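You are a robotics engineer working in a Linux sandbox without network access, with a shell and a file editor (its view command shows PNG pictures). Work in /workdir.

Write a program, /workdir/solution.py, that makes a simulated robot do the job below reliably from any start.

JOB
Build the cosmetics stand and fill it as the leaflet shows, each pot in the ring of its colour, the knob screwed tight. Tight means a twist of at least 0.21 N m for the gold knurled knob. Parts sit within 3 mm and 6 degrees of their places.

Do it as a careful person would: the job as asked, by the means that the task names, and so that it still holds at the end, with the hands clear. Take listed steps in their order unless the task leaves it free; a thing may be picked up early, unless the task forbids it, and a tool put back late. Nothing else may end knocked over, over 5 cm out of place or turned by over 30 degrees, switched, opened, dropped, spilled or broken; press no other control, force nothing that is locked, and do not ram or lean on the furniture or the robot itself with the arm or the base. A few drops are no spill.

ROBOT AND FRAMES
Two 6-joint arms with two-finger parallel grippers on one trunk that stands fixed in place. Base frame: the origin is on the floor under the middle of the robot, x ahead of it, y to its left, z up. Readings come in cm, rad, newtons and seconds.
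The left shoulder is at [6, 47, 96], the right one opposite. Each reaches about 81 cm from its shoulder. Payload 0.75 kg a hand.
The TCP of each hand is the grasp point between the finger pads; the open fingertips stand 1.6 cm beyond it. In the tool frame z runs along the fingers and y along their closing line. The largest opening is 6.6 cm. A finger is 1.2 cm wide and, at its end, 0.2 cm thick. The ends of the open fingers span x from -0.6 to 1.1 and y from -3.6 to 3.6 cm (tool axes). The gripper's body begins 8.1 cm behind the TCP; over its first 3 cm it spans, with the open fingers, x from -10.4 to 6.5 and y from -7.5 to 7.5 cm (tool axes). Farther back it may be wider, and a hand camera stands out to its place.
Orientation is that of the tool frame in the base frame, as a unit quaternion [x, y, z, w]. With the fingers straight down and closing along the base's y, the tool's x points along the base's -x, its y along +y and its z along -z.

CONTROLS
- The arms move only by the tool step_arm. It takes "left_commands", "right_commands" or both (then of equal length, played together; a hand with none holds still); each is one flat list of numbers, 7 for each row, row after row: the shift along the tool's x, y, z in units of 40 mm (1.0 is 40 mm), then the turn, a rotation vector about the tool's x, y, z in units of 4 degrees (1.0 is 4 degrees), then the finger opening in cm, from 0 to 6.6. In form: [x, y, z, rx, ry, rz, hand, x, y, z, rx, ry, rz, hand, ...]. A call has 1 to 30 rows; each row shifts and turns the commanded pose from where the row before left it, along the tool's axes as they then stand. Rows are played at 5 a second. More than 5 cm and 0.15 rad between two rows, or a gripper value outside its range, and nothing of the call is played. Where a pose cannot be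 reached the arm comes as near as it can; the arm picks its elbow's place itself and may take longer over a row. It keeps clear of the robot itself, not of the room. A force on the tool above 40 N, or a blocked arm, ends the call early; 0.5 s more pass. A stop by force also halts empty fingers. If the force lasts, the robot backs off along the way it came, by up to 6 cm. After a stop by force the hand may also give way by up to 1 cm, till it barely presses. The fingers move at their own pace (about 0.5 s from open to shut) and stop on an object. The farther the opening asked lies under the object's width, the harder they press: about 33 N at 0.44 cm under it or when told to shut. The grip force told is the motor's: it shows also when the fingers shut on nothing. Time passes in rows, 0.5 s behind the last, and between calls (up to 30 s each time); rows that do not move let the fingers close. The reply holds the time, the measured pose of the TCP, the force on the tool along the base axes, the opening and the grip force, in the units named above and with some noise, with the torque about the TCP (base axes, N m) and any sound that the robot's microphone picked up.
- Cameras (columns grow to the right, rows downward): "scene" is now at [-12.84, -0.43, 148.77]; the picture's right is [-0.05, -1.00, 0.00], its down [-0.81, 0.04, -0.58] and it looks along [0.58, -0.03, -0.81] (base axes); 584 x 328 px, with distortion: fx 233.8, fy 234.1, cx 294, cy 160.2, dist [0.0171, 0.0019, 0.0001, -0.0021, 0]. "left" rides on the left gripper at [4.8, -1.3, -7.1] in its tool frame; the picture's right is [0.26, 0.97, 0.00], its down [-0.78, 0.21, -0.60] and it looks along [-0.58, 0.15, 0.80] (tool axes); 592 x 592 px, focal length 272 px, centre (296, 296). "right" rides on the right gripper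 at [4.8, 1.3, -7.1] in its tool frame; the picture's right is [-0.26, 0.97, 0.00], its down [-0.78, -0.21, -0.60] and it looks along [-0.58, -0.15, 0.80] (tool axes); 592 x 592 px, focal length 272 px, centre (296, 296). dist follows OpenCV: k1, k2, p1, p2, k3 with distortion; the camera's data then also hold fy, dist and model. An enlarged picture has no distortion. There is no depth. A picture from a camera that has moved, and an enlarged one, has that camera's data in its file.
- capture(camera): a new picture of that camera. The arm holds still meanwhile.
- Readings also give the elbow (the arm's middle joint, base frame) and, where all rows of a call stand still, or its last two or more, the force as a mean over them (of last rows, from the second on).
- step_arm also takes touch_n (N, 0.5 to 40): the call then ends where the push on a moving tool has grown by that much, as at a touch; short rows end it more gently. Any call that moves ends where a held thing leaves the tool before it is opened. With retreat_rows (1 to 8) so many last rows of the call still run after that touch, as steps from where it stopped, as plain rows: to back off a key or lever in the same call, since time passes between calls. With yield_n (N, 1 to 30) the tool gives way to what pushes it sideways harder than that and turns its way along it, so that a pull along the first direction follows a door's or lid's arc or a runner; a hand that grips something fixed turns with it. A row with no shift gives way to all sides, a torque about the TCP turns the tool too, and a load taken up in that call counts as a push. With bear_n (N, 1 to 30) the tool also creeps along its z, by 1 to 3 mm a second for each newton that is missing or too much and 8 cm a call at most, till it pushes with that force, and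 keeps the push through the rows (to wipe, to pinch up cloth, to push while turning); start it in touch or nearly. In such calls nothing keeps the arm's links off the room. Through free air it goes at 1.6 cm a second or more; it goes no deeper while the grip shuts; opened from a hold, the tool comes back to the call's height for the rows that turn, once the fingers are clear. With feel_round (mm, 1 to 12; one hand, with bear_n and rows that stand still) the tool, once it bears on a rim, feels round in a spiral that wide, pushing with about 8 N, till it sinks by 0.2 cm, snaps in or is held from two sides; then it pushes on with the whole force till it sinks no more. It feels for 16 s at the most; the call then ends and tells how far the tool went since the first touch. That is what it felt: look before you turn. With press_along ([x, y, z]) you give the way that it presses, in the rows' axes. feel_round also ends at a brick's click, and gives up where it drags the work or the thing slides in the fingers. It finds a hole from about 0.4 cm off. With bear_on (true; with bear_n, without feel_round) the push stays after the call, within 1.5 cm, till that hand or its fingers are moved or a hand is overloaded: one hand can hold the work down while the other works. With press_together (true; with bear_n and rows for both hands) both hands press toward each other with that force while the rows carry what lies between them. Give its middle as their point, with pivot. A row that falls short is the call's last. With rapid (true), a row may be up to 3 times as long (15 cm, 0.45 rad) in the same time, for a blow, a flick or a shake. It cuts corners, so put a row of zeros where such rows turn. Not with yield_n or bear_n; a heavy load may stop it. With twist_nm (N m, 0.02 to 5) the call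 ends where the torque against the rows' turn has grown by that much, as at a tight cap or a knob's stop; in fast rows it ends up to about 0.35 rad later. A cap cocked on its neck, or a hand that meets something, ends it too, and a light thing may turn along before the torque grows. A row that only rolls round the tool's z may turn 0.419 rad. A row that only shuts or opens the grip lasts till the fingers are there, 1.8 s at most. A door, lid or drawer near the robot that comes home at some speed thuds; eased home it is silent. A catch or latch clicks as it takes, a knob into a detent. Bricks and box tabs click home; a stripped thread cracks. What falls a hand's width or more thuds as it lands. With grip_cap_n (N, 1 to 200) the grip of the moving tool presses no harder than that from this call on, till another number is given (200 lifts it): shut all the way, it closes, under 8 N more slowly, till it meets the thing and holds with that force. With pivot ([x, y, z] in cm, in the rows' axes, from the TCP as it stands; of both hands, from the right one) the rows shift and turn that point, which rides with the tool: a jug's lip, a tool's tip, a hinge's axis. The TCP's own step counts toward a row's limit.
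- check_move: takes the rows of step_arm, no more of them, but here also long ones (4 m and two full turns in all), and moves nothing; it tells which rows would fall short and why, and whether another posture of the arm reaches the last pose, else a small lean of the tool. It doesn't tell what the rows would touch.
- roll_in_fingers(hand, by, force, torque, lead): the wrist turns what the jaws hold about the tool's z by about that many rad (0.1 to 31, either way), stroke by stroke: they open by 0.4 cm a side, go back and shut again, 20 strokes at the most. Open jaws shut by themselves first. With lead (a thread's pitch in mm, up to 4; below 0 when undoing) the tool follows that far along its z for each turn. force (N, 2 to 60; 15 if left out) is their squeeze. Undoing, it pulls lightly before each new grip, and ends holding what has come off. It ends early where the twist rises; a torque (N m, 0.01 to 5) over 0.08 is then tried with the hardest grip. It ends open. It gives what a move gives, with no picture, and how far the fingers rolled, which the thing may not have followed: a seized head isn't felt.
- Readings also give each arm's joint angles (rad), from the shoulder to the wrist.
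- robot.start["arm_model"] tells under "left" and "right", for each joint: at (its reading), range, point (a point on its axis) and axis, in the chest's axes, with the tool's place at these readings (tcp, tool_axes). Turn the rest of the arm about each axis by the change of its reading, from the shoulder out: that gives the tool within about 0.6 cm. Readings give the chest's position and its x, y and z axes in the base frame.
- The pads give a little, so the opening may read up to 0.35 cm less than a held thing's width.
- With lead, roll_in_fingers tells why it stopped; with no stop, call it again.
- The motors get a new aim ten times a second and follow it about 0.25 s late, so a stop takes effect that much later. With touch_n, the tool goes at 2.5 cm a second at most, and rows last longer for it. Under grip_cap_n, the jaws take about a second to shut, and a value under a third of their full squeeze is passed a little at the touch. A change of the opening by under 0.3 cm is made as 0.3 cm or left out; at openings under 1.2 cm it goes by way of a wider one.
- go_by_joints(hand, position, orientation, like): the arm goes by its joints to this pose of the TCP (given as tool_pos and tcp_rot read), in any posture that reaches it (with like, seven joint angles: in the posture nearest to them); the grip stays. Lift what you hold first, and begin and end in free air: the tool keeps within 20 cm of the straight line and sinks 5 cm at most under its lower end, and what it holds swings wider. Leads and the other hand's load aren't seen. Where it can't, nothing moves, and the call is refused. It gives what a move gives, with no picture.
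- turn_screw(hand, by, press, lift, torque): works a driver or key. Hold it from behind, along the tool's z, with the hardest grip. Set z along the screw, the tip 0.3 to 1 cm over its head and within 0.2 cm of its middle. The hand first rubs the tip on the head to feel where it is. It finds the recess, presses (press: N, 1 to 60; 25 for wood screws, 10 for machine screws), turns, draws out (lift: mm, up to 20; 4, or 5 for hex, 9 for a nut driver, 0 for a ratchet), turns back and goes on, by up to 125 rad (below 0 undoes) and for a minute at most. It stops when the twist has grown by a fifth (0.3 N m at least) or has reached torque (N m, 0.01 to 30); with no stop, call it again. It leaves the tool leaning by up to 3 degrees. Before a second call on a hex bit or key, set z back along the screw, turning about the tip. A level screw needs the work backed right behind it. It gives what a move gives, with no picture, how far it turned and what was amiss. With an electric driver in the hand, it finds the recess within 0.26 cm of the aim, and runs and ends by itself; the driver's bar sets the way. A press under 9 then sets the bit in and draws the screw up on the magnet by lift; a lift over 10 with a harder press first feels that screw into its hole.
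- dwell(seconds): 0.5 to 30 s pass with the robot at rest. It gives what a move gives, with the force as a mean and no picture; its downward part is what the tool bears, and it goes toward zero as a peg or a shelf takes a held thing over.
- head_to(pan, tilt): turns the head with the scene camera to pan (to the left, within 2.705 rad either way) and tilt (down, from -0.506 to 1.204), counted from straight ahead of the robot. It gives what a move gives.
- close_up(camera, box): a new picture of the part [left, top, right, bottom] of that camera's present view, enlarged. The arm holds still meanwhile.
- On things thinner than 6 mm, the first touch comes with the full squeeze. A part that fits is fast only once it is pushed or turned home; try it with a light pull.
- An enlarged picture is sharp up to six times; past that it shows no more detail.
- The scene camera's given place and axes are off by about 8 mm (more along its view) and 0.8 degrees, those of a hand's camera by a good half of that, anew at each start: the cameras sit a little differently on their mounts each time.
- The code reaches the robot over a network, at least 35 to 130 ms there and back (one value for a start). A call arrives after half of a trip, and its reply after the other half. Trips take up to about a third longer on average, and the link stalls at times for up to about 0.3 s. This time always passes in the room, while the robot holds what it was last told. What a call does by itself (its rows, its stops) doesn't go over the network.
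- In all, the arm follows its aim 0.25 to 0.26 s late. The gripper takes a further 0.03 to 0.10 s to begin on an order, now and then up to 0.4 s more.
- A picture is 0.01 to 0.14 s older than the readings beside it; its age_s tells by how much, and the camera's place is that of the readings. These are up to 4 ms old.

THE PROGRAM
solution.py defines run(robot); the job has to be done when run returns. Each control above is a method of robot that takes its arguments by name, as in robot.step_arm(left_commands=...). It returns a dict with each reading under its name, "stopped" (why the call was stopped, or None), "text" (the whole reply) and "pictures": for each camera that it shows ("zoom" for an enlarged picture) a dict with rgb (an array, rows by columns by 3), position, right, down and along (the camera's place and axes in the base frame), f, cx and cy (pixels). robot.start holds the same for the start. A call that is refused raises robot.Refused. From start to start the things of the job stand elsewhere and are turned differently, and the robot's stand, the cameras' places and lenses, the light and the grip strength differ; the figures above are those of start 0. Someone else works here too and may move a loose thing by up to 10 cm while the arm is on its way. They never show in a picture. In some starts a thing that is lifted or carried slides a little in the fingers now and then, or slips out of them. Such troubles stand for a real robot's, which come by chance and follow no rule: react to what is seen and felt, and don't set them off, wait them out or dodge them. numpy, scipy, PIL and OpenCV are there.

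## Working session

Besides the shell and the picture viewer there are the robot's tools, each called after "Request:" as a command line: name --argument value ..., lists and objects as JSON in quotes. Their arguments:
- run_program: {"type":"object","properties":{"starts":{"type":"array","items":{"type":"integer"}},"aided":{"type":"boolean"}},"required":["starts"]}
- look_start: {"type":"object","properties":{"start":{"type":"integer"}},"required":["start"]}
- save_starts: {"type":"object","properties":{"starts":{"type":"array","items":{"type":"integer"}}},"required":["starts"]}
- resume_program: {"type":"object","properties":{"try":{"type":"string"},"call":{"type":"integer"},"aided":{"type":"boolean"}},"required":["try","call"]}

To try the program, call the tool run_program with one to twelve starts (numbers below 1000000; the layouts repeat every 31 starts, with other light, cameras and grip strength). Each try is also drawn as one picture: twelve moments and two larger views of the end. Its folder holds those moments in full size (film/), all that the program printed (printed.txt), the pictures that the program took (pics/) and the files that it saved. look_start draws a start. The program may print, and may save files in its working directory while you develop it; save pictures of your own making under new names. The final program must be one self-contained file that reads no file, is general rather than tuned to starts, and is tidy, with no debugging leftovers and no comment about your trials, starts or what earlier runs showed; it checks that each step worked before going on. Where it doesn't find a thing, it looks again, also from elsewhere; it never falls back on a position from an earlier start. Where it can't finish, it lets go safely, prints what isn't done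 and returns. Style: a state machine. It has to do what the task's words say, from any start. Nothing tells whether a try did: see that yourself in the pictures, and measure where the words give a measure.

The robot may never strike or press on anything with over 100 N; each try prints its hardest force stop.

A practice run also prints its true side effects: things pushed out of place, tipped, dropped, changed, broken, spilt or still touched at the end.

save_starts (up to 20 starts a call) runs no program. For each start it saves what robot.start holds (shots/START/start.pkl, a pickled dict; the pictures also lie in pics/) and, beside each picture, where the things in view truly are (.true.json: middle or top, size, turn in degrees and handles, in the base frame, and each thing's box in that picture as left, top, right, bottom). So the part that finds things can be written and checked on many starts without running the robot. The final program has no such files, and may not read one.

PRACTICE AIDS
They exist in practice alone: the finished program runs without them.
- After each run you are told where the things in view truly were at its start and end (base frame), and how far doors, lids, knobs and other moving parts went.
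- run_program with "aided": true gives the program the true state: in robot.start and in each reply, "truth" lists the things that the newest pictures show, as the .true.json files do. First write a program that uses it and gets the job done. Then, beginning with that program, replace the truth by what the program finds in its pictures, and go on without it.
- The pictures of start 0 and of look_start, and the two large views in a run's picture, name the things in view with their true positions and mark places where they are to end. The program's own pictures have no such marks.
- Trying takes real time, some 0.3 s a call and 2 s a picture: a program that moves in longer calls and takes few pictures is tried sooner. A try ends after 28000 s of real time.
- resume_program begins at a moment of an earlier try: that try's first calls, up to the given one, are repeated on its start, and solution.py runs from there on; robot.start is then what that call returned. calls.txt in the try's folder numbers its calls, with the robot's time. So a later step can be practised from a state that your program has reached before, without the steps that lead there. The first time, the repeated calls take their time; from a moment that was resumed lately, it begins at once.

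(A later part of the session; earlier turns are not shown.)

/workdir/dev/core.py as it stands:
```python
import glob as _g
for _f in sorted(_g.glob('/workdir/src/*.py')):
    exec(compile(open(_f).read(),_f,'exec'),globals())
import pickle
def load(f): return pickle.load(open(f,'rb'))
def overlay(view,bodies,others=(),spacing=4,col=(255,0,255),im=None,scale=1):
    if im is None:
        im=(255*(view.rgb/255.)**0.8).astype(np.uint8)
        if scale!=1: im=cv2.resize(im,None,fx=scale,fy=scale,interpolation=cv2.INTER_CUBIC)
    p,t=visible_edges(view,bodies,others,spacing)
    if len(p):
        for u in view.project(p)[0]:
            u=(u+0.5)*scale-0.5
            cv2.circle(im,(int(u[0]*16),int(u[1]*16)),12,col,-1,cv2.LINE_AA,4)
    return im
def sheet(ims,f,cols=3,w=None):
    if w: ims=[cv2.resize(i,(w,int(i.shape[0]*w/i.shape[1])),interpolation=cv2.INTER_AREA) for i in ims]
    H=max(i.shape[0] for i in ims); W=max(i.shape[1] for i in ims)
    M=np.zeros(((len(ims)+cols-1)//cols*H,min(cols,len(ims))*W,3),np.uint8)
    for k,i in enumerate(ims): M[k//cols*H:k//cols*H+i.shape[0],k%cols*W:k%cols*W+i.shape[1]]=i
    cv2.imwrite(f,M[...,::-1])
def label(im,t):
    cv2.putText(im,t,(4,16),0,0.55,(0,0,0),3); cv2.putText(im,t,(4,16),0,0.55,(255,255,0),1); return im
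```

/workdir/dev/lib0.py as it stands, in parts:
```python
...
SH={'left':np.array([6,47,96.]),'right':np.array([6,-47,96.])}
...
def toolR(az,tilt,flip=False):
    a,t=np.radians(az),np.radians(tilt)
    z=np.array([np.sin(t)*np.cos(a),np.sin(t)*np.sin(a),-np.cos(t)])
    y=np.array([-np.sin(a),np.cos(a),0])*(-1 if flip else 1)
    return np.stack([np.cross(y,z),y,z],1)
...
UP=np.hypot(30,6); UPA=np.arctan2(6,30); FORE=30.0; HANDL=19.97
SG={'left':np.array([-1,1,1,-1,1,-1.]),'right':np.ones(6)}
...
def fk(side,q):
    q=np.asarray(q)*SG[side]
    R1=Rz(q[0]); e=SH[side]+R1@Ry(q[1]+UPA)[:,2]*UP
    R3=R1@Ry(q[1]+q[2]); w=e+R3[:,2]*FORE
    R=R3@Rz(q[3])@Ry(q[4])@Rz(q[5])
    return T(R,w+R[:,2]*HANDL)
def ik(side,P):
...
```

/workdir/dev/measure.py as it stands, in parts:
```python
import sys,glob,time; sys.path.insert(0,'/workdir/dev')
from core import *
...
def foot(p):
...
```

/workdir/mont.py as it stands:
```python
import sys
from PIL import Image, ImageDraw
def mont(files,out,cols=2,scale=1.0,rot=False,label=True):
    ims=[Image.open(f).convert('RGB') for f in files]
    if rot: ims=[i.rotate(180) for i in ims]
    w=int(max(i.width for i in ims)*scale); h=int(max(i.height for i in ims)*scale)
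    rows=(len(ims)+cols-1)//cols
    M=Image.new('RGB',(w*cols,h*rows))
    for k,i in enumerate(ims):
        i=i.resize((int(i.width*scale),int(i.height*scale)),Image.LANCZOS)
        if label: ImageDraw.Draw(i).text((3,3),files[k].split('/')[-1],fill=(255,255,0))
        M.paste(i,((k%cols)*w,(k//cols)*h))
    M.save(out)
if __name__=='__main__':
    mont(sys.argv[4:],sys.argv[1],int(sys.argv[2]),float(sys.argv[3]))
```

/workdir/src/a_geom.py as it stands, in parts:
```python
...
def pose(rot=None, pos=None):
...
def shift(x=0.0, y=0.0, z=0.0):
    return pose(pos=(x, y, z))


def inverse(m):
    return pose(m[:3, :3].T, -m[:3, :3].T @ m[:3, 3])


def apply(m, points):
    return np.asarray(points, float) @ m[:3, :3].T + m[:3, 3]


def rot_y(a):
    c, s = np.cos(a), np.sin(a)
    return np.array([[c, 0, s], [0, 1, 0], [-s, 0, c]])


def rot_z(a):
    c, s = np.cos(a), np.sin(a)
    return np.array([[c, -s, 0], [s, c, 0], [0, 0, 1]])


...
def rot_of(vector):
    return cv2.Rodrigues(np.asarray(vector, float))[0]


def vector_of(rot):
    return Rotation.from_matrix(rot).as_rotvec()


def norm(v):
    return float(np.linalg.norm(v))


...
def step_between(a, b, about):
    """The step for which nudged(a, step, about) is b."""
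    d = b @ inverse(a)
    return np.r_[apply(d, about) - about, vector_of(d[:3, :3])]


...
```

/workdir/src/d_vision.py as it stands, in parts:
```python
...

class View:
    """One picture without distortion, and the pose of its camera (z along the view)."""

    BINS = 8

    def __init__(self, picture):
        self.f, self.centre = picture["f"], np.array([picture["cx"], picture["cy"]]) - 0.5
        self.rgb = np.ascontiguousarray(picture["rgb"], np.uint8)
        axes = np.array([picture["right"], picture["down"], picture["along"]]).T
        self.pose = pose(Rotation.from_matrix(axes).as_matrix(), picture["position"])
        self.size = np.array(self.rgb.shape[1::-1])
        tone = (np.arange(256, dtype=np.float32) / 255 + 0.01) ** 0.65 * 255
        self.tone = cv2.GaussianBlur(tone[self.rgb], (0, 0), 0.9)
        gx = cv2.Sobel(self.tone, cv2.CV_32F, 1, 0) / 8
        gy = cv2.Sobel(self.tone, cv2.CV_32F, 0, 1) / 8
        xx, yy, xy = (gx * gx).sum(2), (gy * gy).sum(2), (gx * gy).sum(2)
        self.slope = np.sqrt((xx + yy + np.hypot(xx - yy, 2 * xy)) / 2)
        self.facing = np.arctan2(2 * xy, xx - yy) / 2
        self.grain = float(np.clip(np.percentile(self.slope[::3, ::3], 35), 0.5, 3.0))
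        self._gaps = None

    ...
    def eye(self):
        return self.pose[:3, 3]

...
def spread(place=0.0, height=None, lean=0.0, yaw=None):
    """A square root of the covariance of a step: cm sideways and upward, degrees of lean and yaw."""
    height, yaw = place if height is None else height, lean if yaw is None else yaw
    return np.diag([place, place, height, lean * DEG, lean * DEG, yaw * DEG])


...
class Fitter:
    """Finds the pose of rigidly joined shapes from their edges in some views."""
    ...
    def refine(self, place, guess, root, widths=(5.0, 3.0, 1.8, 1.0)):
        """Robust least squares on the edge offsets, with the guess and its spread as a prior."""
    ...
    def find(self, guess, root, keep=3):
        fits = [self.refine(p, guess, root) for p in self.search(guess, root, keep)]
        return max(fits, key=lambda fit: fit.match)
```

```bash
cd /workdir
cat > dev/cal1.py <<'E'
import sys,glob,time; sys.path.insert(0,'/workdir/dev')
from core import *
import measure
p=dict(R=9.5,Ri=9.19,plate=.99,rim=2.08,rr=5.7,ri=2.064,ro=2.4,rh=1.59,rc=.1,l0=8.33,l1=9.1,lg=.272,lw=.524,lh=1.99,sq=.478,sh=10.19,pr=.426,ph=18.59,tr=.395,tt=.3,H=20.6)
s=measure.foot(p); G=pose(rot_z(-90*DEG),(48,5.8,75)); out={}; ims=[]
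for f in sorted(glob.glob('runs/008_start4/[lr]??_f.pkl')):
    d=load(f); views=[View(d)]; t=time.time()
    F=Fitter(views,[(s,np.eye(4))],middle=(0,0,1))
    fit=F.find(G,spread(1.3,1.0,3),5)
    z=f.replace('_f.','_z.'); 
    views.append(View(load(z))); fit=Fitter(views,[(s,np.eye(4))],middle=(0,0,1)).refine(fit.pose,fit.pose,spread(1,1,3))
    e=step_between(G,fit.pose,apply(G,(0,0,1)))
    print(f[-9:-6],'m %.2f n %d'%(fit.match,fit.count),e[:3].round(2),(e[3:]/DEG).round(1),d['q'].round(2),'%.1fs'%(time.time()-t))
    out[f[-9:-6]]=dict(pose=fit.pose,match=fit.match,cam=views[0].pose,q=d['q'],tool=d['tool'])
    if len(ims)<12: ims.append(label(overlay(views[1],[(s,fit.pose)]),f[-9:-6]))
pickle.dump(out,open('dev/cal1.pk','wb')); sheet(ims,'v/a.png',4,420)
E
rm -f v/*; python3 dev/cal1.py
```

```text
l00 m 0.84 n 2641 [ 0.28 -1.01  0.11] [ 0.1 -2.  -1.5] [ 0.24  0.27  1.89  0.88  1.03 -1.86] 0.4s
l01 m 0.86 n 2976 [0.9  0.46 0.03] [ 1.6  0.2 -1.7] [ 1.24  0.43  1.39 -0.63  1.24  1.52] 0.4s
l02 m 0.85 n 2714 [1.   0.01 0.03] [ 1.5 -0.4 -1.7] [ 1.25  0.12  1.8  -0.59  1.    1.29] 0.4s
l03 m 0.86 n 2917 [ 0.82 -0.52 -0.23] [ 0.7 -1.3 -2. ] [ 0.64  0.12  1.68  0.22  0.98 -0.51] 0.4s
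l04 m 0.86 n 2945 [ 0.62 -0.7  -0.23] [ 0.4 -1.6 -1.9] [ 0.48  0.21  1.64  0.44  1.02 -1.06] 0.4s
l05 m 0.84 n 2782 [ 0.39 -0.85 -0.07] [ 0.3 -2.  -1.4] [ 0.26  0.39  1.76  0.93  0.95 -1.79] 0.4s
l06 m 0.85 n 2698 [ 1.01 -0.41  0.05] [ 1.3 -1.5 -1.5] [ 0.66 -0.24  2.27  0.36  0.43 -0.5 ] 0.4s
l07 m 0.88 n 2703 [ 0.78  0.51 -0.07] [ 1.2  0.5 -1.8] [ 1.25  0.74  0.77 -0.48  1.66  1.57] 0.4s
l08 m 0.86 n 3002 [ 0.33 -0.89 -0.31] [-0.2 -1.3 -2. ] [ 0.51  0.54  0.95  0.31  1.58 -1.23] 0.4s
l09 m 0.88 n 3076 [ 0.79 -0.07 -0.45] [ 0.6 -0.6 -2.2] [ 0.74  0.53  0.88 -0.    1.61  0.02] 0.4s
l10 m 0.88 n 3160 [-0.31  0.29 -0.81] [-0.3 -0.8 -2.3] [0.35 0.57 1.09 0.58 1.49 1.54] 0.4s
l11 m 0.85 n 2791 [ 0.59 -0.69 -0.35] [ 0.4 -1.  -2.2] [ 0.7   0.22  1.53  0.1   1.22 -0.44] 0.4s
l12 m 0.84 n 2903 [ 0.53 -0.78 -0.09] [ 0.4 -2.  -1.4] [ 0.26  0.38  1.7   0.9   0.98 -1.72] 0.4s
l13 m 0.88 n 3148 [-0.31  0.17 -0.87] [-0.1 -1.1 -2.2] [0.34 0.41 1.46 0.71 1.14 1.63] 0.4s
l14 m 0.86 n 2924 [ 0.66 -0.73 -0.21] [ 0.4 -1.5 -2. ] [ 0.55  0.21  1.56  0.34  1.12 -0.9 ] 0.4s
l15 m 0.85 n 2556 [0.79 0.52 0.14] [ 1.6  0.6 -1.4] [ 1.42  0.69  1.08 -0.73  1.54  1.82] 0.3s
l16 m 0.86 n 2913 [ 0.3  -0.97 -0.03] [-0.1 -1.9 -1.6] [ 0.29  0.42  1.46  0.7   1.28 -1.68] 0.3s
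l17 m 0.85 n 2507 [ 0.7  -0.62 -0.06] [ 1.1 -1.5 -1.7] [ 0.62 -0.13  2.31  0.45  0.4  -0.67] 0.3s
l18 m 0.87 n 2920 [ 0.83 -0.59 -0.31] [ 0.4 -1.  -2.2] [ 0.75  0.31  1.23  0.08  1.42 -0.36] 0.4s
l19 m 0.86 n 2912 [1.05 0.08 0.07] [ 1.5 -0.3 -1.8] [ 1.16  0.29  1.67 -0.59  0.92  1.25] 0.4s
l20 m 0.86 n 2897 [ 0.3  -0.77 -0.27] [ 0.2 -1.7 -1.8] [ 0.36  0.44  1.52  0.61  1.05 -1.47] 0.4s
l21 m 0.86 n 2900 [ 0.17 -0.7  -0.4 ] [-0.1 -1.3 -2. ] [ 0.39  0.64  0.84  0.35  1.61 -1.37] 0.4s
l22 m 0.87 n 3126 [ 0.6   0.61 -0.32] [ 1.   0.3 -2.1] [ 1.01  0.61  0.83 -0.27  1.66  1.26] 0.4s
l23 m 0.85 n 2599 [0.93 0.47 0.25] [ 1.7  0.4 -1.4] [ 1.4   0.64  1.17 -0.76  1.41  1.74] 0.3s
l24 m 0.87 n 2749 [ 0.54 -0.87 -0.08] [ 0.4 -1.8 -1.7] [ 0.36  0.07  1.85  0.61  1.01 -1.34] 0.4s
l25 m 0.86 n 2911 [ 0.26 -0.76 -0.27] [ 0.1 -1.7 -1.8] [ 0.34  0.51  1.42  0.6   1.1  -1.5 ] 0.4s
r00 m 0.85 n 2798 [0.17 2.13 1.89] [ 0.1 -3.7  2.8] [ 1.36  0.76  0.95 -0.66  1.25  1.37] 0.4s
r01 m 0.85 n 3013 [-0.91  1.98  1.16] [-0.1 -3.4  3.7] [ 1.13  0.37  1.71 -0.74  0.62  1.18] 0.5s
r02 m 0.88 n 3321 [ 1.12 -0.13  0.23] [-1.4 -2.7  1.6] [0.8  0.54 0.97 0.07 1.29 2.93] 0.4s
r03 m 0.85 n 3095 [-0.11 -0.38 -1.17] [-1.2 -2.9  1.2] [ 0.47  0.76  1.08  0.81  1.24 -1.61] 0.5s
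r04 m 0.84 n 2767 [-0.49  2.45  1.69] [ 0.2 -3.4  3.5] [ 1.32  0.35  1.63 -0.78  0.87  1.39] 0.4s
r05 m 0.85 n 3017 [-0.31  1.09  0.88] [-0.3 -4.   2.8] [ 0.9   0.23  1.8  -0.09  0.44  0.13] 0.4s
r06 m 0.84 n 2670 [-0.45 -0.1  -0.35] [-1.3 -3.5  2.1] [ 0.57  0.2   1.9   0.74  0.64 -1.22] 0.3s
r07 m 0.85 n 2785 [-0.25  1.35  1.2 ] [-0.1 -3.9  3. ] [ 0.98  0.2   1.78 -0.2   0.61  0.33] 0.3s
r08 m 0.87 n 2830 [0.55 1.41 1.59] [ 0.2 -4.1  2.4] [ 1.1   0.31  1.46 -0.2   0.88  0.39] 0.4s
r09 m 0.86 n 3090 [ 0.61 -0.73 -0.96] [-2.7 -2.8  1.6] [0.51 0.5  1.3  0.7  1.02 1.88] 0.4s
r10 m 0.87 n 2861 [0.24 0.34 0.42] [-0.6 -4.   2.1] [ 0.76  0.27  1.6   0.22  0.81 -0.44] 0.4s
r11 m 0.82 n 2904 [1.05 0.81 1.09] [-0.3 -4.1  1.7] [ 0.98  0.48  1.03 -0.12  1.41  0.47] 0.4s
r12 m 0.86 n 2905 [0.89 1.34 1.58] [ 0.1 -4.2  2.2] [ 1.14  0.44  1.18 -0.28  1.18  0.65] 0.4s
r13 m 0.86 n 3077 [-0.06 -0.15 -0.37] [-1.1 -3.6  1.8] [ 0.62  0.39  1.57  0.64  0.77 -1.11] 0.4s
r14 m 0.89 n 3156 [1.25 0.16 0.7 ] [-1.2 -2.9  1.7] [0.9  0.5  1.07 0.08 1.1  2.98] 0.4s
r15 m 0.87 n 3187 [ 0.98 -0.64 -0.65] [-2.4 -2.9  1.4] [0.57 0.5  1.14 0.48 1.17 2.13] 0.4s
r16 m 0.84 n 2551 [-0.75  1.35  1.22] [-0.1 -4.   2.9] [ 0.92  0.05  2.15  0.08  0.17 -0.09] 0.4s
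r17 m 0.87 n 2883 [0.47 0.37 0.56] [-0.5 -4.   2. ] [ 0.8   0.32  1.45  0.12  0.94 -0.3 ] 0.4s
r18 m 0.86 n 3210 [ 0.65 -0.4  -0.86] [-2.4 -3.   1.5] [0.55 0.68 1.04 0.62 1.2  1.85] 0.4s
r19 m 0.86 n 2829 [0.54 1.74 1.78] [ 0.2 -4.   2.5] [ 1.22  0.47  1.24 -0.35  1.15  0.87] 0.4s
r20 m 0.83 n 2650 [-0.51 -0.53 -1.31] [-1.4 -2.7  1.6] [ 0.38  0.6   1.37  0.81  1.2  -1.76] 0.3s
r21 m 0.86 n 3084 [-0.64  1.9   1.23] [-0.1 -3.5  3.5] [ 1.14  0.39  1.64 -0.71  0.67  1.14] 0.5s
r22 m 0.86 n 3307 [-0.08  1.05  1.05] [-0.8 -2.6  3.3] [ 0.98  0.27  1.74 -0.22  0.48 -2.82] 0.5s
r23 m 0.85 n 2841 [-0.36  0.64  0.61] [-0.5 -4.   2.4] [ 0.82  0.26  1.88  0.52  0.36 -0.7 ] 0.4s
r24 m 0.86 n 2770 [0.64 1.84 1.94] [ 0.3 -4.   2.4] [ 1.26  0.5   1.17 -0.37  1.21  0.96] 0.4s
r25 m 0.87 n 3168 [0.22 0.22 0.46] [-1.6 -2.9  2.6] [0.81 0.27 1.73 0.27 0.45 2.77] 0.4s
```

```bash
cd /workdir; cat > dev/cal2.py <<'E'
import sys; sys.path.insert(0,'/workdir/dev')
from core import *
import lib0
from scipy.optimize import least_squares
D=pickle.load(open('dev/cal1.pk','rb')); G=pose(rot_z(-90*DEG),(48,5.8,75))
def frames(side,q):
    q=np.asarray(q)*lib0.SG[side]; S=lib0.SH[side]
    R1=rot_z(q[0]); e=S+R1@rot_y(q[1]+lib0.UPA)[:,2]*lib0.UP
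    R3=R1@rot_y(q[1]+q[2]); w=e+R3[:,2]*30; R4=R3@rot_z(q[3]); R5=R4@rot_y(q[4]); R=R5@rot_z(q[5])
    return [(S,UP),(S,R1[:,1]),(e,R1[:,1]),(w,R3[:,2]),(w,R4[:,1]),(w,R[:,2])],pose(R,w+R[:,2]*19.97),e,w
def grav(side,q):
    ax,T,e,w=frames(side,q); S=lib0.SH[side]
    ms=[(1,.8,S*.35+e*.65),(2,.8,(e+w)/2),(5,.9,apply(T,(-.5,0,-12)))]
    return np.array([sum(m*np.cross(c-ax[j][0],-UP)@ax[j][1] for k,m,c in ms if k>=j)*.098 for j in range(6)])*lib0.SG[side]
for side in ('left','right'):
    K=[k for k in D if k[0]==side[0]]; sg=1 if side=='left' else -1
    Ms=[inverse(D[k]['tool'])@D[k]['cam'] for k in K]
    M=pose(Rotation.from_matrix([m[:3,:3] for m in Ms]).mean().as_matrix(),np.mean([m[:3,3] for m in Ms],0))
    print(side,M[:3].round(4).tolist())
    qs=[min(lib0.ik(side,D[k]['cam']@inverse(M)),key=lambda q:np.abs(q-D[k]['q']).sum()) for k in K]
    gs=[grav(side,q) for q in qs]
    def res(x,mode):
        out=[]
        for k,q,g in zip(K,qs,gs):
            dq=x[:6].copy()
            if 'flex' in mode: dq+=x[12:18]*g
            if 'sign' in mode: dq+=x[18:24]*np.tanh(g*10)
            if 'gain' in mode: dq+=x[24:30]*q
            C=frames(side,q+dq)[1]@pose(rot_of(x[9:12]),x[6:9])@M
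            F=C@inverse(D[k]['cam'])@D[k]['pose']
            e=step_between(G,F,apply(G,(0,0,1))); out.append(np.r_[e[:3],e[3:]*25])
        return np.array(out)
    for mode in ('','flex','sign','flex sign','flex gain'):
        r=least_squares(lambda x:np.r_[res(x,mode).ravel(),x*np.r_[[1]*6,[.05]*3,[5]*3,[1]*18]],np.zeros(30)); x=r.x
        e=res(x,mode); print(' %-10s'%mode,'rms mm',(e[:,:3].std(0)*10).round(2),'deg',(e[:,3:].std(0)/25/DEG).round(2),'off',(x[:6]/DEG).round(2),'cam',x[6:9].round(2),(x[9:12]/DEG).round(2))
        for nm,a in (('flex',12),('sign',18),('gain',24)):
            if nm in mode: print('      ',nm,(x[a:a+6]/DEG).round(2))
    print(np.min(gs,0).round(2),np.max(gs,0).round(2))
E
python3 dev/cal2.py
```

```text
left [[0.2555, -0.7757, -0.577, 4.7713], [0.9668, 0.2047, 0.153, -1.247], [-0.0005, -0.5969, 0.8023, -7.1488]]
            rms mm [0.15 0.13 0.26] deg [0.02 0.05 0.02] off [-0.04  0.09  0.03  0.17  0.    2.17] cam [ 0.65 -0.25 -0.63] [ 0.46 -0.09 -0.09]
 flex       rms mm [0.12 0.14 0.25] deg [0.02 0.05 0.02] off [-0.04  0.05 -0.11  0.17 -0.01  2.17] cam [ 0.65 -0.25 -0.64] [ 0.46 -0.09 -0.09]
       flex [ 0.    0.01  0.04 -0.05  0.05 -0.03]
 sign       rms mm [0.13 0.13 0.27] deg [0.03 0.04 0.02] off [-0.04  0.05  0.01  0.17 -0.    2.17] cam [ 0.65 -0.25 -0.64] [ 0.46 -0.09 -0.09]
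       sign [ 0.    0.05  0.01 -0.01  0.01  0.04]
 flex sign  rms mm [0.12 0.14 0.25] deg [0.02 0.05 0.02] off [-0.04  0.02 -0.05  0.17 -0.01  2.17] cam [ 0.65 -0.25 -0.64] [ 0.46 -0.09 -0.09]
       flex [-0.    0.01  0.04 -0.07  0.06 -0.02]
       sign [-0.    0.02 -0.05  0.01 -0.   -0.18]
 flex gain  rms mm [0.12 0.13 0.24] deg [0.03 0.05 0.02] off [-0.02  0.14  0.03  0.17  0.06  2.18] cam [ 0.65 -0.25 -0.65] [ 0.46 -0.09 -0.09]
       flex [ 0.   -0.01  0.04 -0.15 -0.   -0.04]
       gain [-0.02 -0.01 -0.08 -0.06 -0.08  0.  ]
[-0.    3.63  3.29 -0.44 -0.15 -0.  ] [-0.    9.17  4.01  0.5   0.44  0.  ]
right [[-0.2558, -0.7755, -0.5772, 4.8119], [0.9667, -0.2054, -0.1525, 1.2599], [-0.0003, -0.597, 0.8022, -7.0924]]
            rms mm [0.32 0.31 0.27] deg [0.08 0.09 0.06] off [-1.33  0.41 -0.41  2.85  1.56  0.55] cam [-0.26 -0.33  0.11] [-0.32  0.79  0.02]
 flex       rms mm [0.27 0.26 0.24] deg [0.11 0.07 0.05] off [-1.33  0.52 -0.22  2.85  1.56  0.55] cam [-0.26 -0.34  0.06] [-0.34  0.8   0.02]
       flex [ 0.   -0.   -0.06 -0.23 -0.08  0.15]
 sign       rms mm [0.3  0.27 0.26] deg [0.11 0.08 0.05] off [-1.33  0.24 -0.22  2.86  1.56  0.55] cam [-0.26 -0.34  0.07] [-0.33  0.8   0.02]
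       sign [-0.    0.24 -0.22 -0.06 -0.03  1.46]
 flex sign  rms mm [0.27 0.26 0.25] deg [0.11 0.07 0.05] off [-1.33  0.26 -0.13  2.85  1.57  0.56] cam [-0.26 -0.34  0.06] [-0.33  0.8   0.02]
       flex [ 0.   -0.   -0.05 -0.22 -0.04  0.13]
       sign [ 0.    0.26 -0.13 -0.   -0.02  1.33]
 flex gain  rms mm [0.28 0.22 0.23] deg [0.11 0.08 0.06] off [-1.19  0.32 -0.14  2.86  1.45  0.56] cam [-0.26 -0.34 -0.02] [-0.34  0.79  0.02]
       flex [ 0.    0.06 -0.1  -0.31  0.04  0.19]
       gain [-0.15 -0.38  0.01 -0.06  0.05 -0.02]
[ 0.    5.21  3.58 -0.5  -0.1  -0.  ] [0.   9.37 4.11 0.44 0.52 0.  ]
```

View /workdir/v/a.png

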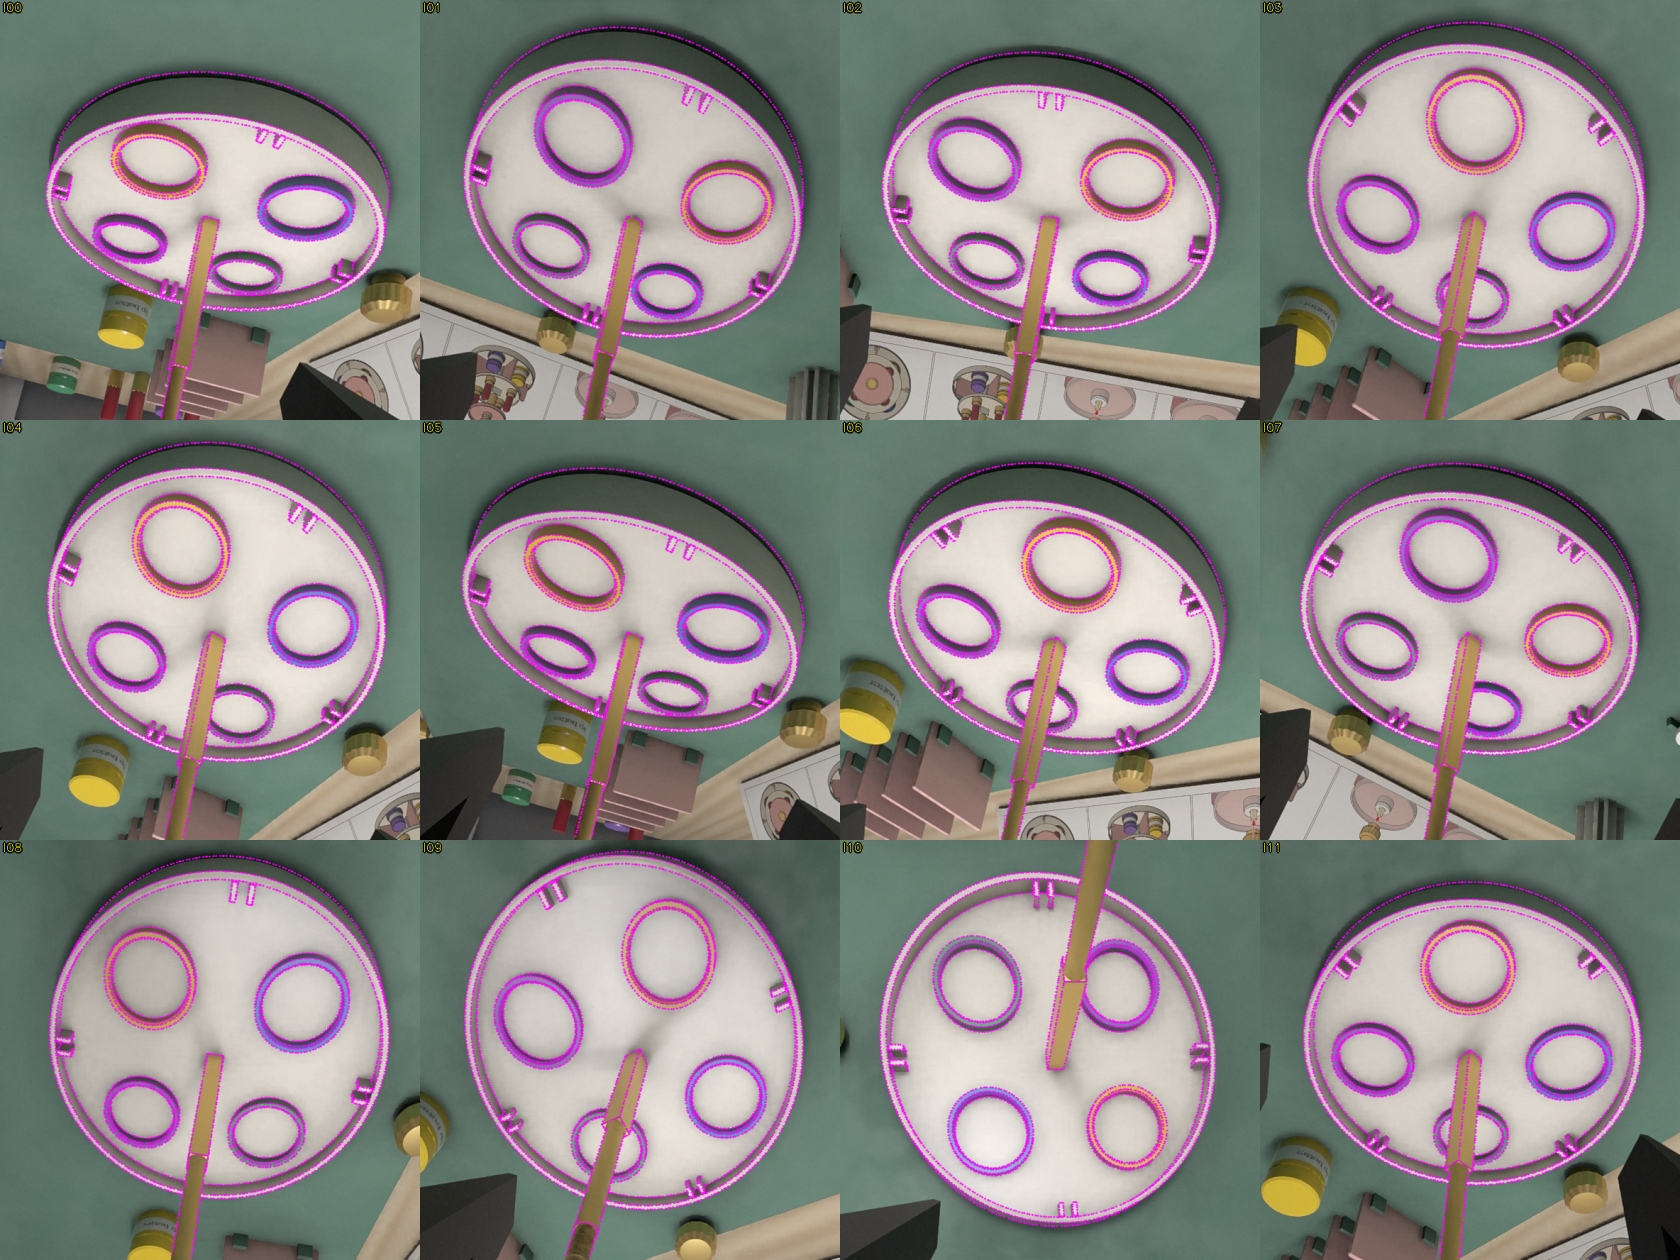

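```bash
cd /workdir
cat > src/e_arm.py <<'E'


# ------------------------------------------------------------------ arms

class Trouble(Exception):
    """A step did not work as planned."""


class Linkage:
    """Kinematics of one arm; joint angles are counted alike on both sides."""

    UPPER, CRANK, FORE, HAND = np.hypot(30, 6), np.arctan2(6, 30), 30.0, 19.97
    REACH = 59.3
    LOW = np.array([-2.95, -1.70, 0.15, -2.95, -1.72, -2.95])
    HIGH = np.array([2.95, 1.17, 2.90, 2.95, 2.05, 2.95])

    def __init__(self, shoulder):
        self.shoulder = shoulder

    def chain(self, q):
        """The tool's pose, and the places of wrist and elbow."""
        waist = rot_z(q[0])
        elbow = self.shoulder + waist @ rot_y(q[1] + self.CRANK)[:, 2] * self.UPPER
        fore = waist @ rot_y(q[1] + q[2])
        wrist = elbow + fore[:, 2] * self.FORE
        rot = fore @ rot_z(q[3]) @ rot_y(q[4]) @ rot_z(q[5])
        return pose(rot, wrist + rot[:, 2] * self.HAND), wrist, elbow

    def tool(self, q):
        return self.chain(q)[0]

    def postures(self, tools):
        """Both wrist postures for each tool pose (... x 2 x 6), and whether they are within reach."""
        w = tools[..., :3, 3] - tools[..., :3, 2] * self.HAND - self.shoulder
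        span = np.linalg.norm(w, axis=-1)
        waist = np.arctan2(w[..., 1], w[..., 0])
        bend = np.arccos(np.clip((span ** 2 - self.UPPER ** 2 - self.FORE ** 2) / (2 * self.UPPER * self.FORE), -1, 1))
        upper = np.arccos(w[..., 2] / span) - np.arctan2(self.FORE * np.sin(bend), self.UPPER + self.FORE * np.cos(bend))
        cw, sw, cp, sp = np.cos(waist), np.sin(waist), np.cos(upper + bend), np.sin(upper + bend)
        fore = np.stack([np.stack(axis, -1) for axis in
                         ((cw * cp, sw * cp, -sp), (-sw, cw, 0 * sw), (cw * sp, sw * sp, cp))], -2)
        r = fore @ tools[..., :3, :3]
        q = np.stack([np.stack([waist, upper - self.CRANK, bend + self.CRANK,
                                np.arctan2(s * r[..., 1, 2], s * r[..., 0, 2]),
                                s * np.arccos(np.clip(r[..., 2, 2], -1, 1)),
                                np.arctan2(s * r[..., 2, 1], -s * r[..., 2, 0])], -1) for s in (1, -1)], -2)
        return q, (span < self.REACH)[..., None] & ((q > self.LOW) & (q < self.HIGH)).all(-1)

    def nearest(self, tool, near):
        q = self.postures(tool)[0]
        return q[np.abs(q - near).sum(1).argmin()]


class Arm(Linkage):
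    """One arm and its gripper. Poses are true ones: the readings, put right by the joints' offsets."""

    BACK_OFF = np.array([0.009, 0.032, 0.018, 0, 0, 0])
    OPEN = 6.6

    def __init__(self, robot, side, readings):
        hand = 1 if side == "left" else -1
        super().__init__(np.array(readings["chest position"], float) + (6, 47 * hand, 0))
        self.robot, self.side, self.readings, self.hand = robot, side, readings, hand
        self.signs = np.array([-hand, 1, 1, -hand, 1, -hand])
        self.offsets, self.mount_error = np.zeros(6), np.eye(4)
        self.mount = inverse(self.read_pose) @ camera_pose(readings["pictures"][side])
        self.aim, self.opening = self.read_pose, self.OPEN

    def reading(self, name):
        return self.readings[f"{self.side}_{name}"]

    @property
    def read_pose(self):
        return pose(Rotation.from_quat(self.reading("tcp_rot")).as_matrix(), self.reading("tool_pos"))

    @property
    def read_joints(self):
        return np.delete(self.reading("joint angles"), 2) * self.signs

    @property
    def joints(self):
        return self.read_joints + self.offsets

    @property
    def width(self):
        return self.reading("gripper_width")

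    @property
    def pose(self):
        return self.tool(self.joints) @ inverse(self.tool(self.read_joints)) @ self.read_pose

    def true_of(self, read):
        return self.tool(self.nearest(read, self.read_joints) + self.offsets)

    def read_of(self, true):
        return self.tool(self.nearest(true, self.joints) - self.offsets)

    def call(self, control, **arguments):
        reply = getattr(self.robot, control)(**arguments)
        self.readings.update({k: v for k, v in reply.items() if k != "pictures"})
        return reply

    def play(self, aims, **options):
        """Steps the command through these poses, one row each."""
        for first in range(0, len(aims), 30):
            rows = []
            for aim in aims[first:first + 30]:
                step = inverse(self.aim) @ aim
                move, turn = (step[:3, 3] / 4).round(3), (vector_of(step[:3, :3]) / (4 * DEG)).round(3)
                self.aim = self.aim @ pose(rot_of(turn * 4 * DEG), move * 4)
                rows += [*move.tolist(), *turn.tolist(), float(self.opening)]
            reply = self.call("step_arm", **{f"{self.side}_commands": rows}, **options)
            if reply["stopped"]:
                self.aim = self.read_pose
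                raise Trouble(f"the {self.side} arm stopped: {reply['stopped']}")

    def swing(self, q):
        """Goes by the joints to the posture q."""
        read = q - self.offsets
        aim = self.tool(read)
        reply = self.call("go_by_joints", hand=self.side, position=aim[:3, 3].tolist(),
                          orientation=Rotation.from_matrix(aim[:3, :3]).as_quat().tolist(),
                          like=np.insert(read * self.signs, 2, 0).tolist())
        self.aim = self.read_pose if reply["stopped"] else aim
        if reply["stopped"]:
            raise Trouble(f"the {self.side} arm stopped: {reply['stopped']}")
E
python3 - <<'E'
import re
p='/workdir/src/d_vision.py'; s=open(p).read()
s=s.replace('''class View:
''','''def camera_pose(picture):
    axes = np.array([picture["right"], picture["down"], picture["along"]]).T
    return pose(Rotation.from_matrix(axes).as_matrix(), picture["position"])


class View:
''',1).replace('''        axes = np.array([picture["right"], picture["down"], picture["along"]]).T
        self.pose = pose(Rotation.from_matrix(axes).as_matrix(), picture["position"])
        self.size''','''        self.pose = camera_pose(picture)
        self.size''')
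open(p,'w').write(s)
E
cat > solution.py <<'E'
import sys; sys.path.insert(0,'/workdir/dev')
from core import *
from lib0 import toolR
def run(robot):
    rd=dict(robot.start); L=Arm(robot,'left',rd); R=Arm(robot,'right',rd); rng=np.random.default_rng(0)
    print(list(rd))
    for A,P in ((L,pose(toolR(-40,35),[46,12,101])),(R,pose(toolR(60,35),[42,-8,88]))):
        q,ok=A.postures(P); q=q[0]; t=rd['time']; A.swing(q); print('q',q.round(2),ok,rd['time']-t,step_between(P,A.pose,P[:3,3]).round(3))
        tip=np.array([3,0,4.])
        def err(G): return G-apply(A.pose,tip)
        for name in ('joint','joint3','shift','none'):
            E=[]; D=[]
            G0=apply(A.pose,tip)
            for i in range(9):
                G=G0+rng.normal(size=3)*.15; es=[]
                for k in range(3):
                    aim=shift(*err(G))@A.aim
                    qq=A.nearest(aim,A.read_joints); back=A.tool(qq-A.BACK_OFF)
                    if name=='shift': back=shift(*(A.chain(qq-A.BACK_OFF)[1]-A.chain(qq)[1]))@aim
                    A.play({'none':[aim,aim],'joint3':[back,back,back,aim,aim,aim]}.get(name,[back,back,aim,aim]))
                    es.append(err(G))
                if i: E.append(es)
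                if name=='joint' and i>4:
                    a=A.aim; p=apply(A.pose,tip); d=[]
                    for k in range(1,4): A.play([shift(z=-.4*k+.2)@a,shift(z=-.4*k)@a]); d.append(apply(A.pose,tip)-p)
                    D.append(d); A.play([back,a,a]); A.play([back,back,a,a])
            E=np.array(E)*10; print(A.side,name,'rms mm by iteration',np.sqrt((E**2).mean(0)).round(2).tolist())
            if D: print((np.array(D)*10).round(1).tolist())
        A.swing(A.postures(pose(toolR(-45*A.hand,10),[30,42*A.hand,104]))[0][0])
E
python3 -c "
import sys; sys.path.insert(0,'dev')
from core import *
import lib0
K=Linkage(np.array([6,47,96.])); q=np.array([.3,.2,1.7,.5,.9,-1.]); print(np.abs(K.tool(q)-lib0.fk('left',q*lib0.SG['left'])).max(), K.postures(K.tool(q)))"
```

```text
0.0 (array([[ 0.3       ,  0.2       ,  1.7       ,  0.5       ,  0.9       ,
        -1.        ],
       [ 0.3       ,  0.2       ,  1.7       , -2.64159265, -0.9       ,
         2.14159265]]), array([ True,  True]))
```

Request:
run_program --starts '[4]'

```text
start 4: the program ran to its end; ended at 363 s after 260 calls; force stops 0; side effects: none; picture: runs/011_start4/film.png
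truly, at the start (base frame, cm): cream stand foot middle [48.0, 5.8, 85.3], turned -90.0 degrees; grooved cream column middle [56.9, 25.5, 78.5], turned 42.0 degrees; small green pot middle [42.2, -38.3, 76.1], turned -105.0 degrees; pink divider middle [55.0, -9.2, 78.0], turned 0.0 degrees; red lipstick middle [58.8, -30.1, 78.6], turned -18.0 degrees; small blue pot middle [32.1, -34.9, 76.6], turned -149.0 degrees; pink divider middle [55.0, -13.2, 78.0], turned 0.0 degrees; red lipstick middle [51.8, -31.7, 78.6], turned 171.0 degrees; small yellow pot middle [45.9, -9.3, 77.1], turned 84.0 degrees; pink divider middle [55.0, -17.2, 78.0], turned 0.0 degrees; red lipstick middle [49.1, -36.4, 77.6], turned -16.0 degrees; small purple pot middle [57.4, -37.3, 76.1], turned -94.0 degrees; pink divider middle [55.0, -21.2, 78.0], turned 0.0 degrees; red lipstick middle [27.4, -27.9, 75.0], turned -90.0 degrees; cream lipstick tray middle [54.7, 39.9, 76.3], turned 115.0 degrees; gold spacer middle [29.7, 10.5, 77.3], turned 167.0 degrees
truly, at the end (base frame, cm): cream stand foot middle [48.0, 5.8, 85.3], turned -90.0 degrees; grooved cream column middle [56.9, 25.5, 78.5], turned 42.0 degrees; small green pot middle [42.2, -38.3, 76.1], turned -105.0 degrees; pink divider middle [55.0, -9.2, 78.0], turned 0.0 degrees; red lipstick middle [58.8, -30.1, 78.6], turned -18.0 degrees; small blue pot middle [32.1, -34.9, 76.6], turned -149.0 degrees; pink divider middle [55.0, -13.2, 78.0], turned 0.0 degrees; red lipstick middle [51.8, -31.7, 78.6], turned 171.0 degrees; small yellow pot middle [45.9, -9.3, 77.1], turned 84.0 degrees; pink divider middle [55.0, -17.2, 78.0], turned 0.0 degrees; red lipstick middle [49.1, -36.4, 77.6], turned -16.0 degrees; small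 purple pot middle [57.4, -37.3, 76.1], turned -94.0 degrees; pink divider middle [55.0, -21.2, 78.0], turned 0.0 degrees; red lipstick middle [27.4, -27.9, 75.0], turned -90.0 degrees; cream lipstick tray middle [54.7, 39.9, 76.3], turned 115.0 degrees; gold spacer middle [29.7, 10.5, 77.3], turned 167.0 degrees
['stopped', 'text', 'time', 'left_tool_pos', 'left_tcp_rot', 'left_wrist_force', 'left_wrist_torque', 'left_gripper_width', 'left_grip_force', 'left_joint angles', 'left_elbow', 'right_tool_pos', 'right_tcp_rot', 'right_wrist_force', 'right_wrist_torque', 'right_gripper_width', 'right_grip_force', 'right_joint angles', 'right_elbow', 'chest position', 'chest axes', 'head pan, tilt', 'pictures', 'arm_model']
q [-0.72  0.22  1.57  0.02  0.74 -0.04] [ True False] 1.9 [-0.08  -0.08  -1.37   0.018  0.024  0.005]
left joint rms mm by iteration [[1.07, 0.83, 1.28], [0.75, 1.03, 1.07], [0.73, 0.66, 1.62]]
[[[1.1, -0.9, -3.0], [0.2, -0.1, -7.4], [0.2, -0.2, -12.3]], [[-0.7, 0.6, -3.5], [-0.6, 0.8, -7.5], [-0.4, 0.9, -12.2]], [[0.2, 0.0, -3.5], [-0.3, 0.4, -8.5], [0.5, 0.2, -12.2]], [[0.5, -0.5, -0.5], [0.5, -0.0, -4.6], [0.1, 0.5, -8.9]]]
left joint3 rms mm by iteration [[0.93, 0.76, 1.8], [0.88, 0.97, 2.06], [0.43, 0.52, 1.15]]
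left shift rms mm by iteration [[0.43, 0.64, 0.79], [0.73, 0.69, 0.5], [0.48, 0.45, 0.81]]
left none rms mm by iteration [[0.82, 0.74, 5.5], [1.87, 1.97, 5.81], [0.9, 1.15, 1.99]]
q [ 0.77  0.4   1.77  0.41  0.41 -0.61] [ True  True] 2.0999999999999943 [ 0.02  -0.18  -0.33  -0.01   0.011 -0.005]
right joint rms mm by iteration [[0.63, 0.8, 0.55], [0.79, 0.99, 0.78], [0.74, 0.76, 0.41]]
[[[-0.2, -0.3, -3.9], [-0.2, 0.0, -8.1], [-0.7, -0.5, -12.5]], [[-0.9, 0.3, -3.8], [-1.0, 0.8, -7.6], [-1.3, 0.2, -12.0]], [[-0.1, -0.8, -4.1], [-0.4, -0.8, -7.7], [-0.1, -0.4, -12.3]], [[-1.6, -1.0, -4.8], [-1.3, -0.5, -9.1], [-1.4, -0.1, -12.2]]]
right joint3 rms mm by iteration [[0.82, 0.74, 0.81], [0.95, 0.35, 0.64], [0.66, 0.98, 0.87]]
right shift rms mm by iteration [[0.51, 0.53, 0.55], [0.41, 0.37, 0.42], [0.65, 0.6, 0.45]]
right none rms mm by iteration [[2.13, 1.5, 5.39], [1.71, 1.98, 4.36], [1.25, 1.21, 1.8]]
```

```bash
cd /workdir
python3 - <<'E'
import pickle,numpy as np
from scipy.spatial.transform import Rotation as R
for s in range(20):
    d=pickle.load(open(f'/workdir/shots/{s}/start.pkl','rb'))
    print(s,d['left_tool_pos'],R.from_quat(d['left_tcp_rot']).as_matrix()[2,2].round(2),d['right_tool_pos'],R.from_quat(d['right_tcp_rot']).as_matrix()[2,2].round(2),d['chest position'],d['pictures']['scene']['f'],d['pictures']['left']['f'],d['pictures']['right']['f'],d['pictures']['left']['rgb'].shape,d['pictures']['scene']['rgb'].shape,d['head pan, tilt'])
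print({k:v for k,v in d['pictures']['scene'].items() if k!='rgb'})
E
python3 mont.py v/a.png 4 0.7 shots/{1,2,3,5,8,9,10,13,15,17,18,19}/pics/000_scene.png
```

```text
0 [32.76, 13.19, 104.12] -1.0 [22.89, -78.83, 107.67] -1.0 [-0.01, -0.0, 96.0] 233.8 271.9 271.9 (592, 592, 3) (328, 584, 3) [-0.054, 0.951]
1 [31.94, 15.18, 105.93] -1.0 [27.11, -9.84, 107.83] -1.0 [0.03, 0.0, 96.01] 213.7 271.9 271.9 (592, 592, 3) (328, 584, 3) [0.213, 0.874]
2 [33.84, 10.03, 104.0] -1.0 [37.31, -18.56, 100.98] -1.0 [-0.01, -0.01, 95.99] 239.8 271.9 271.9 (592, 592, 3) (328, 584, 3) [-0.182, 0.787]
3 [32.07, 14.87, 106.6] -1.0 [27.58, -8.43, 104.86] -1.0 [-0.0, -0.0, 95.98] 238.5 271.9 271.9 (592, 592, 3) (328, 584, 3) [0.286, 1.035]
4 [27.07, 10.09, 107.43] -1.0 [37.16, -18.93, 102.68] -1.0 [0.01, -0.0, 96.0] 200.3 271.9 271.9 (592, 592, 3) (328, 584, 3) [-0.161, 0.983]
5 [33.55, 11.0, 103.49] -1.0 [30.32, -18.09, 107.4] -1.0 [-0.01, -0.0, 96.01] 256.9 271.9 271.9 (592, 592, 3) (328, 584, 3) [0.052, 0.74]
6 [36.88, 19.58, 100.75] -1.0 [31.68, -15.58, 106.32] -1.0 [-0.0, -0.0, 96.02] 202.6 271.9 271.9 (592, 592, 3) (328, 584, 3) [0.248, 0.745]
7 [32.99, 12.55, 98.99] -1.0 [37.8, -17.57, 98.92] -1.0 [0.01, -0.0, 95.99] 257.1 271.9 271.9 (592, 592, 3) (328, 584, 3) [0.042, 0.853]
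8 [39.72, 12.52, 96.41] -1.0 [36.39, -20.37, 98.65] -1.0 [-0.0, -0.0, 96.02] 247.6 271.9 271.9 (592, 592, 3) (328, 584, 3) [-0.089, 0.691]
9 [37.29, 33.21, 103.73] -1.0 [28.81, -1.39, 103.67] -1.0 [-0.01, -0.01, 96.01] 222.9 271.9 271.9 (592, 592, 3) (328, 584, 3) [-0.014, 0.845]
10 [38.83, 15.18, 96.48] -1.0 [24.7, -65.75, 103.03] -1.0 [-0.0, -0.0, 96.02] 213.3 271.9 271.9 (592, 592, 3) (328, 584, 3) [-0.269, 0.679]
11 [33.61, 10.65, 104.95] -1.0 [47.21, -31.54, 98.99] -1.0 [-0.0, 0.0, 96.0] 236.0 271.9 271.9 (592, 592, 3) (328, 584, 3) [-0.227, 0.866]
12 [33.42, 11.33, 105.13] -1.0 [31.14, -16.73, 106.89] -1.0 [-0.0, -0.01, 96.0] 222.2 271.9 271.9 (592, 592, 3) (328, 584, 3) [0.136, 0.869]
13 [30.34, 18.18, 108.37] -1.0 [22.42, -67.33, 99.69] -1.0 [-0.0, -0.0, 96.0] 220.3 271.9 271.9 (592, 592, 3) (328, 584, 3) [0.197, 0.988]
14 [34.14, 8.6, 104.0] -1.0 [32.18, -14.35, 99.66] -1.0 [0.01, 0.01, 95.99] 209.8 271.9 271.9 (592, 592, 3) (328, 584, 3) [0.257, 0.984]
15 [32.45, 13.95, 101.65] -1.0 [32.8, -13.03, 105.05] -1.0 [-0.0, -0.02, 95.99] 256.1 271.9 271.9 (592, 592, 3) (328, 584, 3) [-0.028, 0.817]
16 [27.64, 8.21, 105.71] -1.0 [33.17, -25.4, 101.8] -1.0 [0.02, 0.0, 95.99] 245.4 271.9 271.9 (592, 592, 3) (328, 584, 3) [0.178, 0.922]
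17 [28.03, 7.11, 106.11] -1.0 [35.89, -21.3, 102.68] -1.0 [0.01, -0.01, 95.98] 200.2 271.9 271.9 (592, 592, 3) (328, 584, 3) [-0.052, 0.785]
18 [35.96, 21.28, 103.95] -1.0 [21.34, -68.28, 99.56] -1.0 [-0.0, -0.02, 95.99] 250.9 271.9 271.9 (592, 592, 3) (328, 584, 3) [0.29, 0.81]
19 [30.74, 17.44, 107.84] -1.0 [34.06, -9.07, 103.28] -1.0 [-0.01, 0.0, 96.01] 200.6 271.9 271.9 (592, 592, 3) (328, 584, 3) [0.428, 0.948]
{'position': array([-13.52,   3.28, 148.81]), 'right': array([ 0.4154, -0.9096,  0.    ]), 'down': array([-0.7384, -0.3372, -0.5841]), 'along': array([ 0.5313,  0.2426, -0.8117]), 'f': 200.6, 'cx': 294.0, 'cy': 160.2, 'fy': 200.9, 'dist': array([ 0.0171,  0.0019,  0.0001, -0.0021,  0.    ]), 'model': 'radial', 'age_s': 0.038}
```

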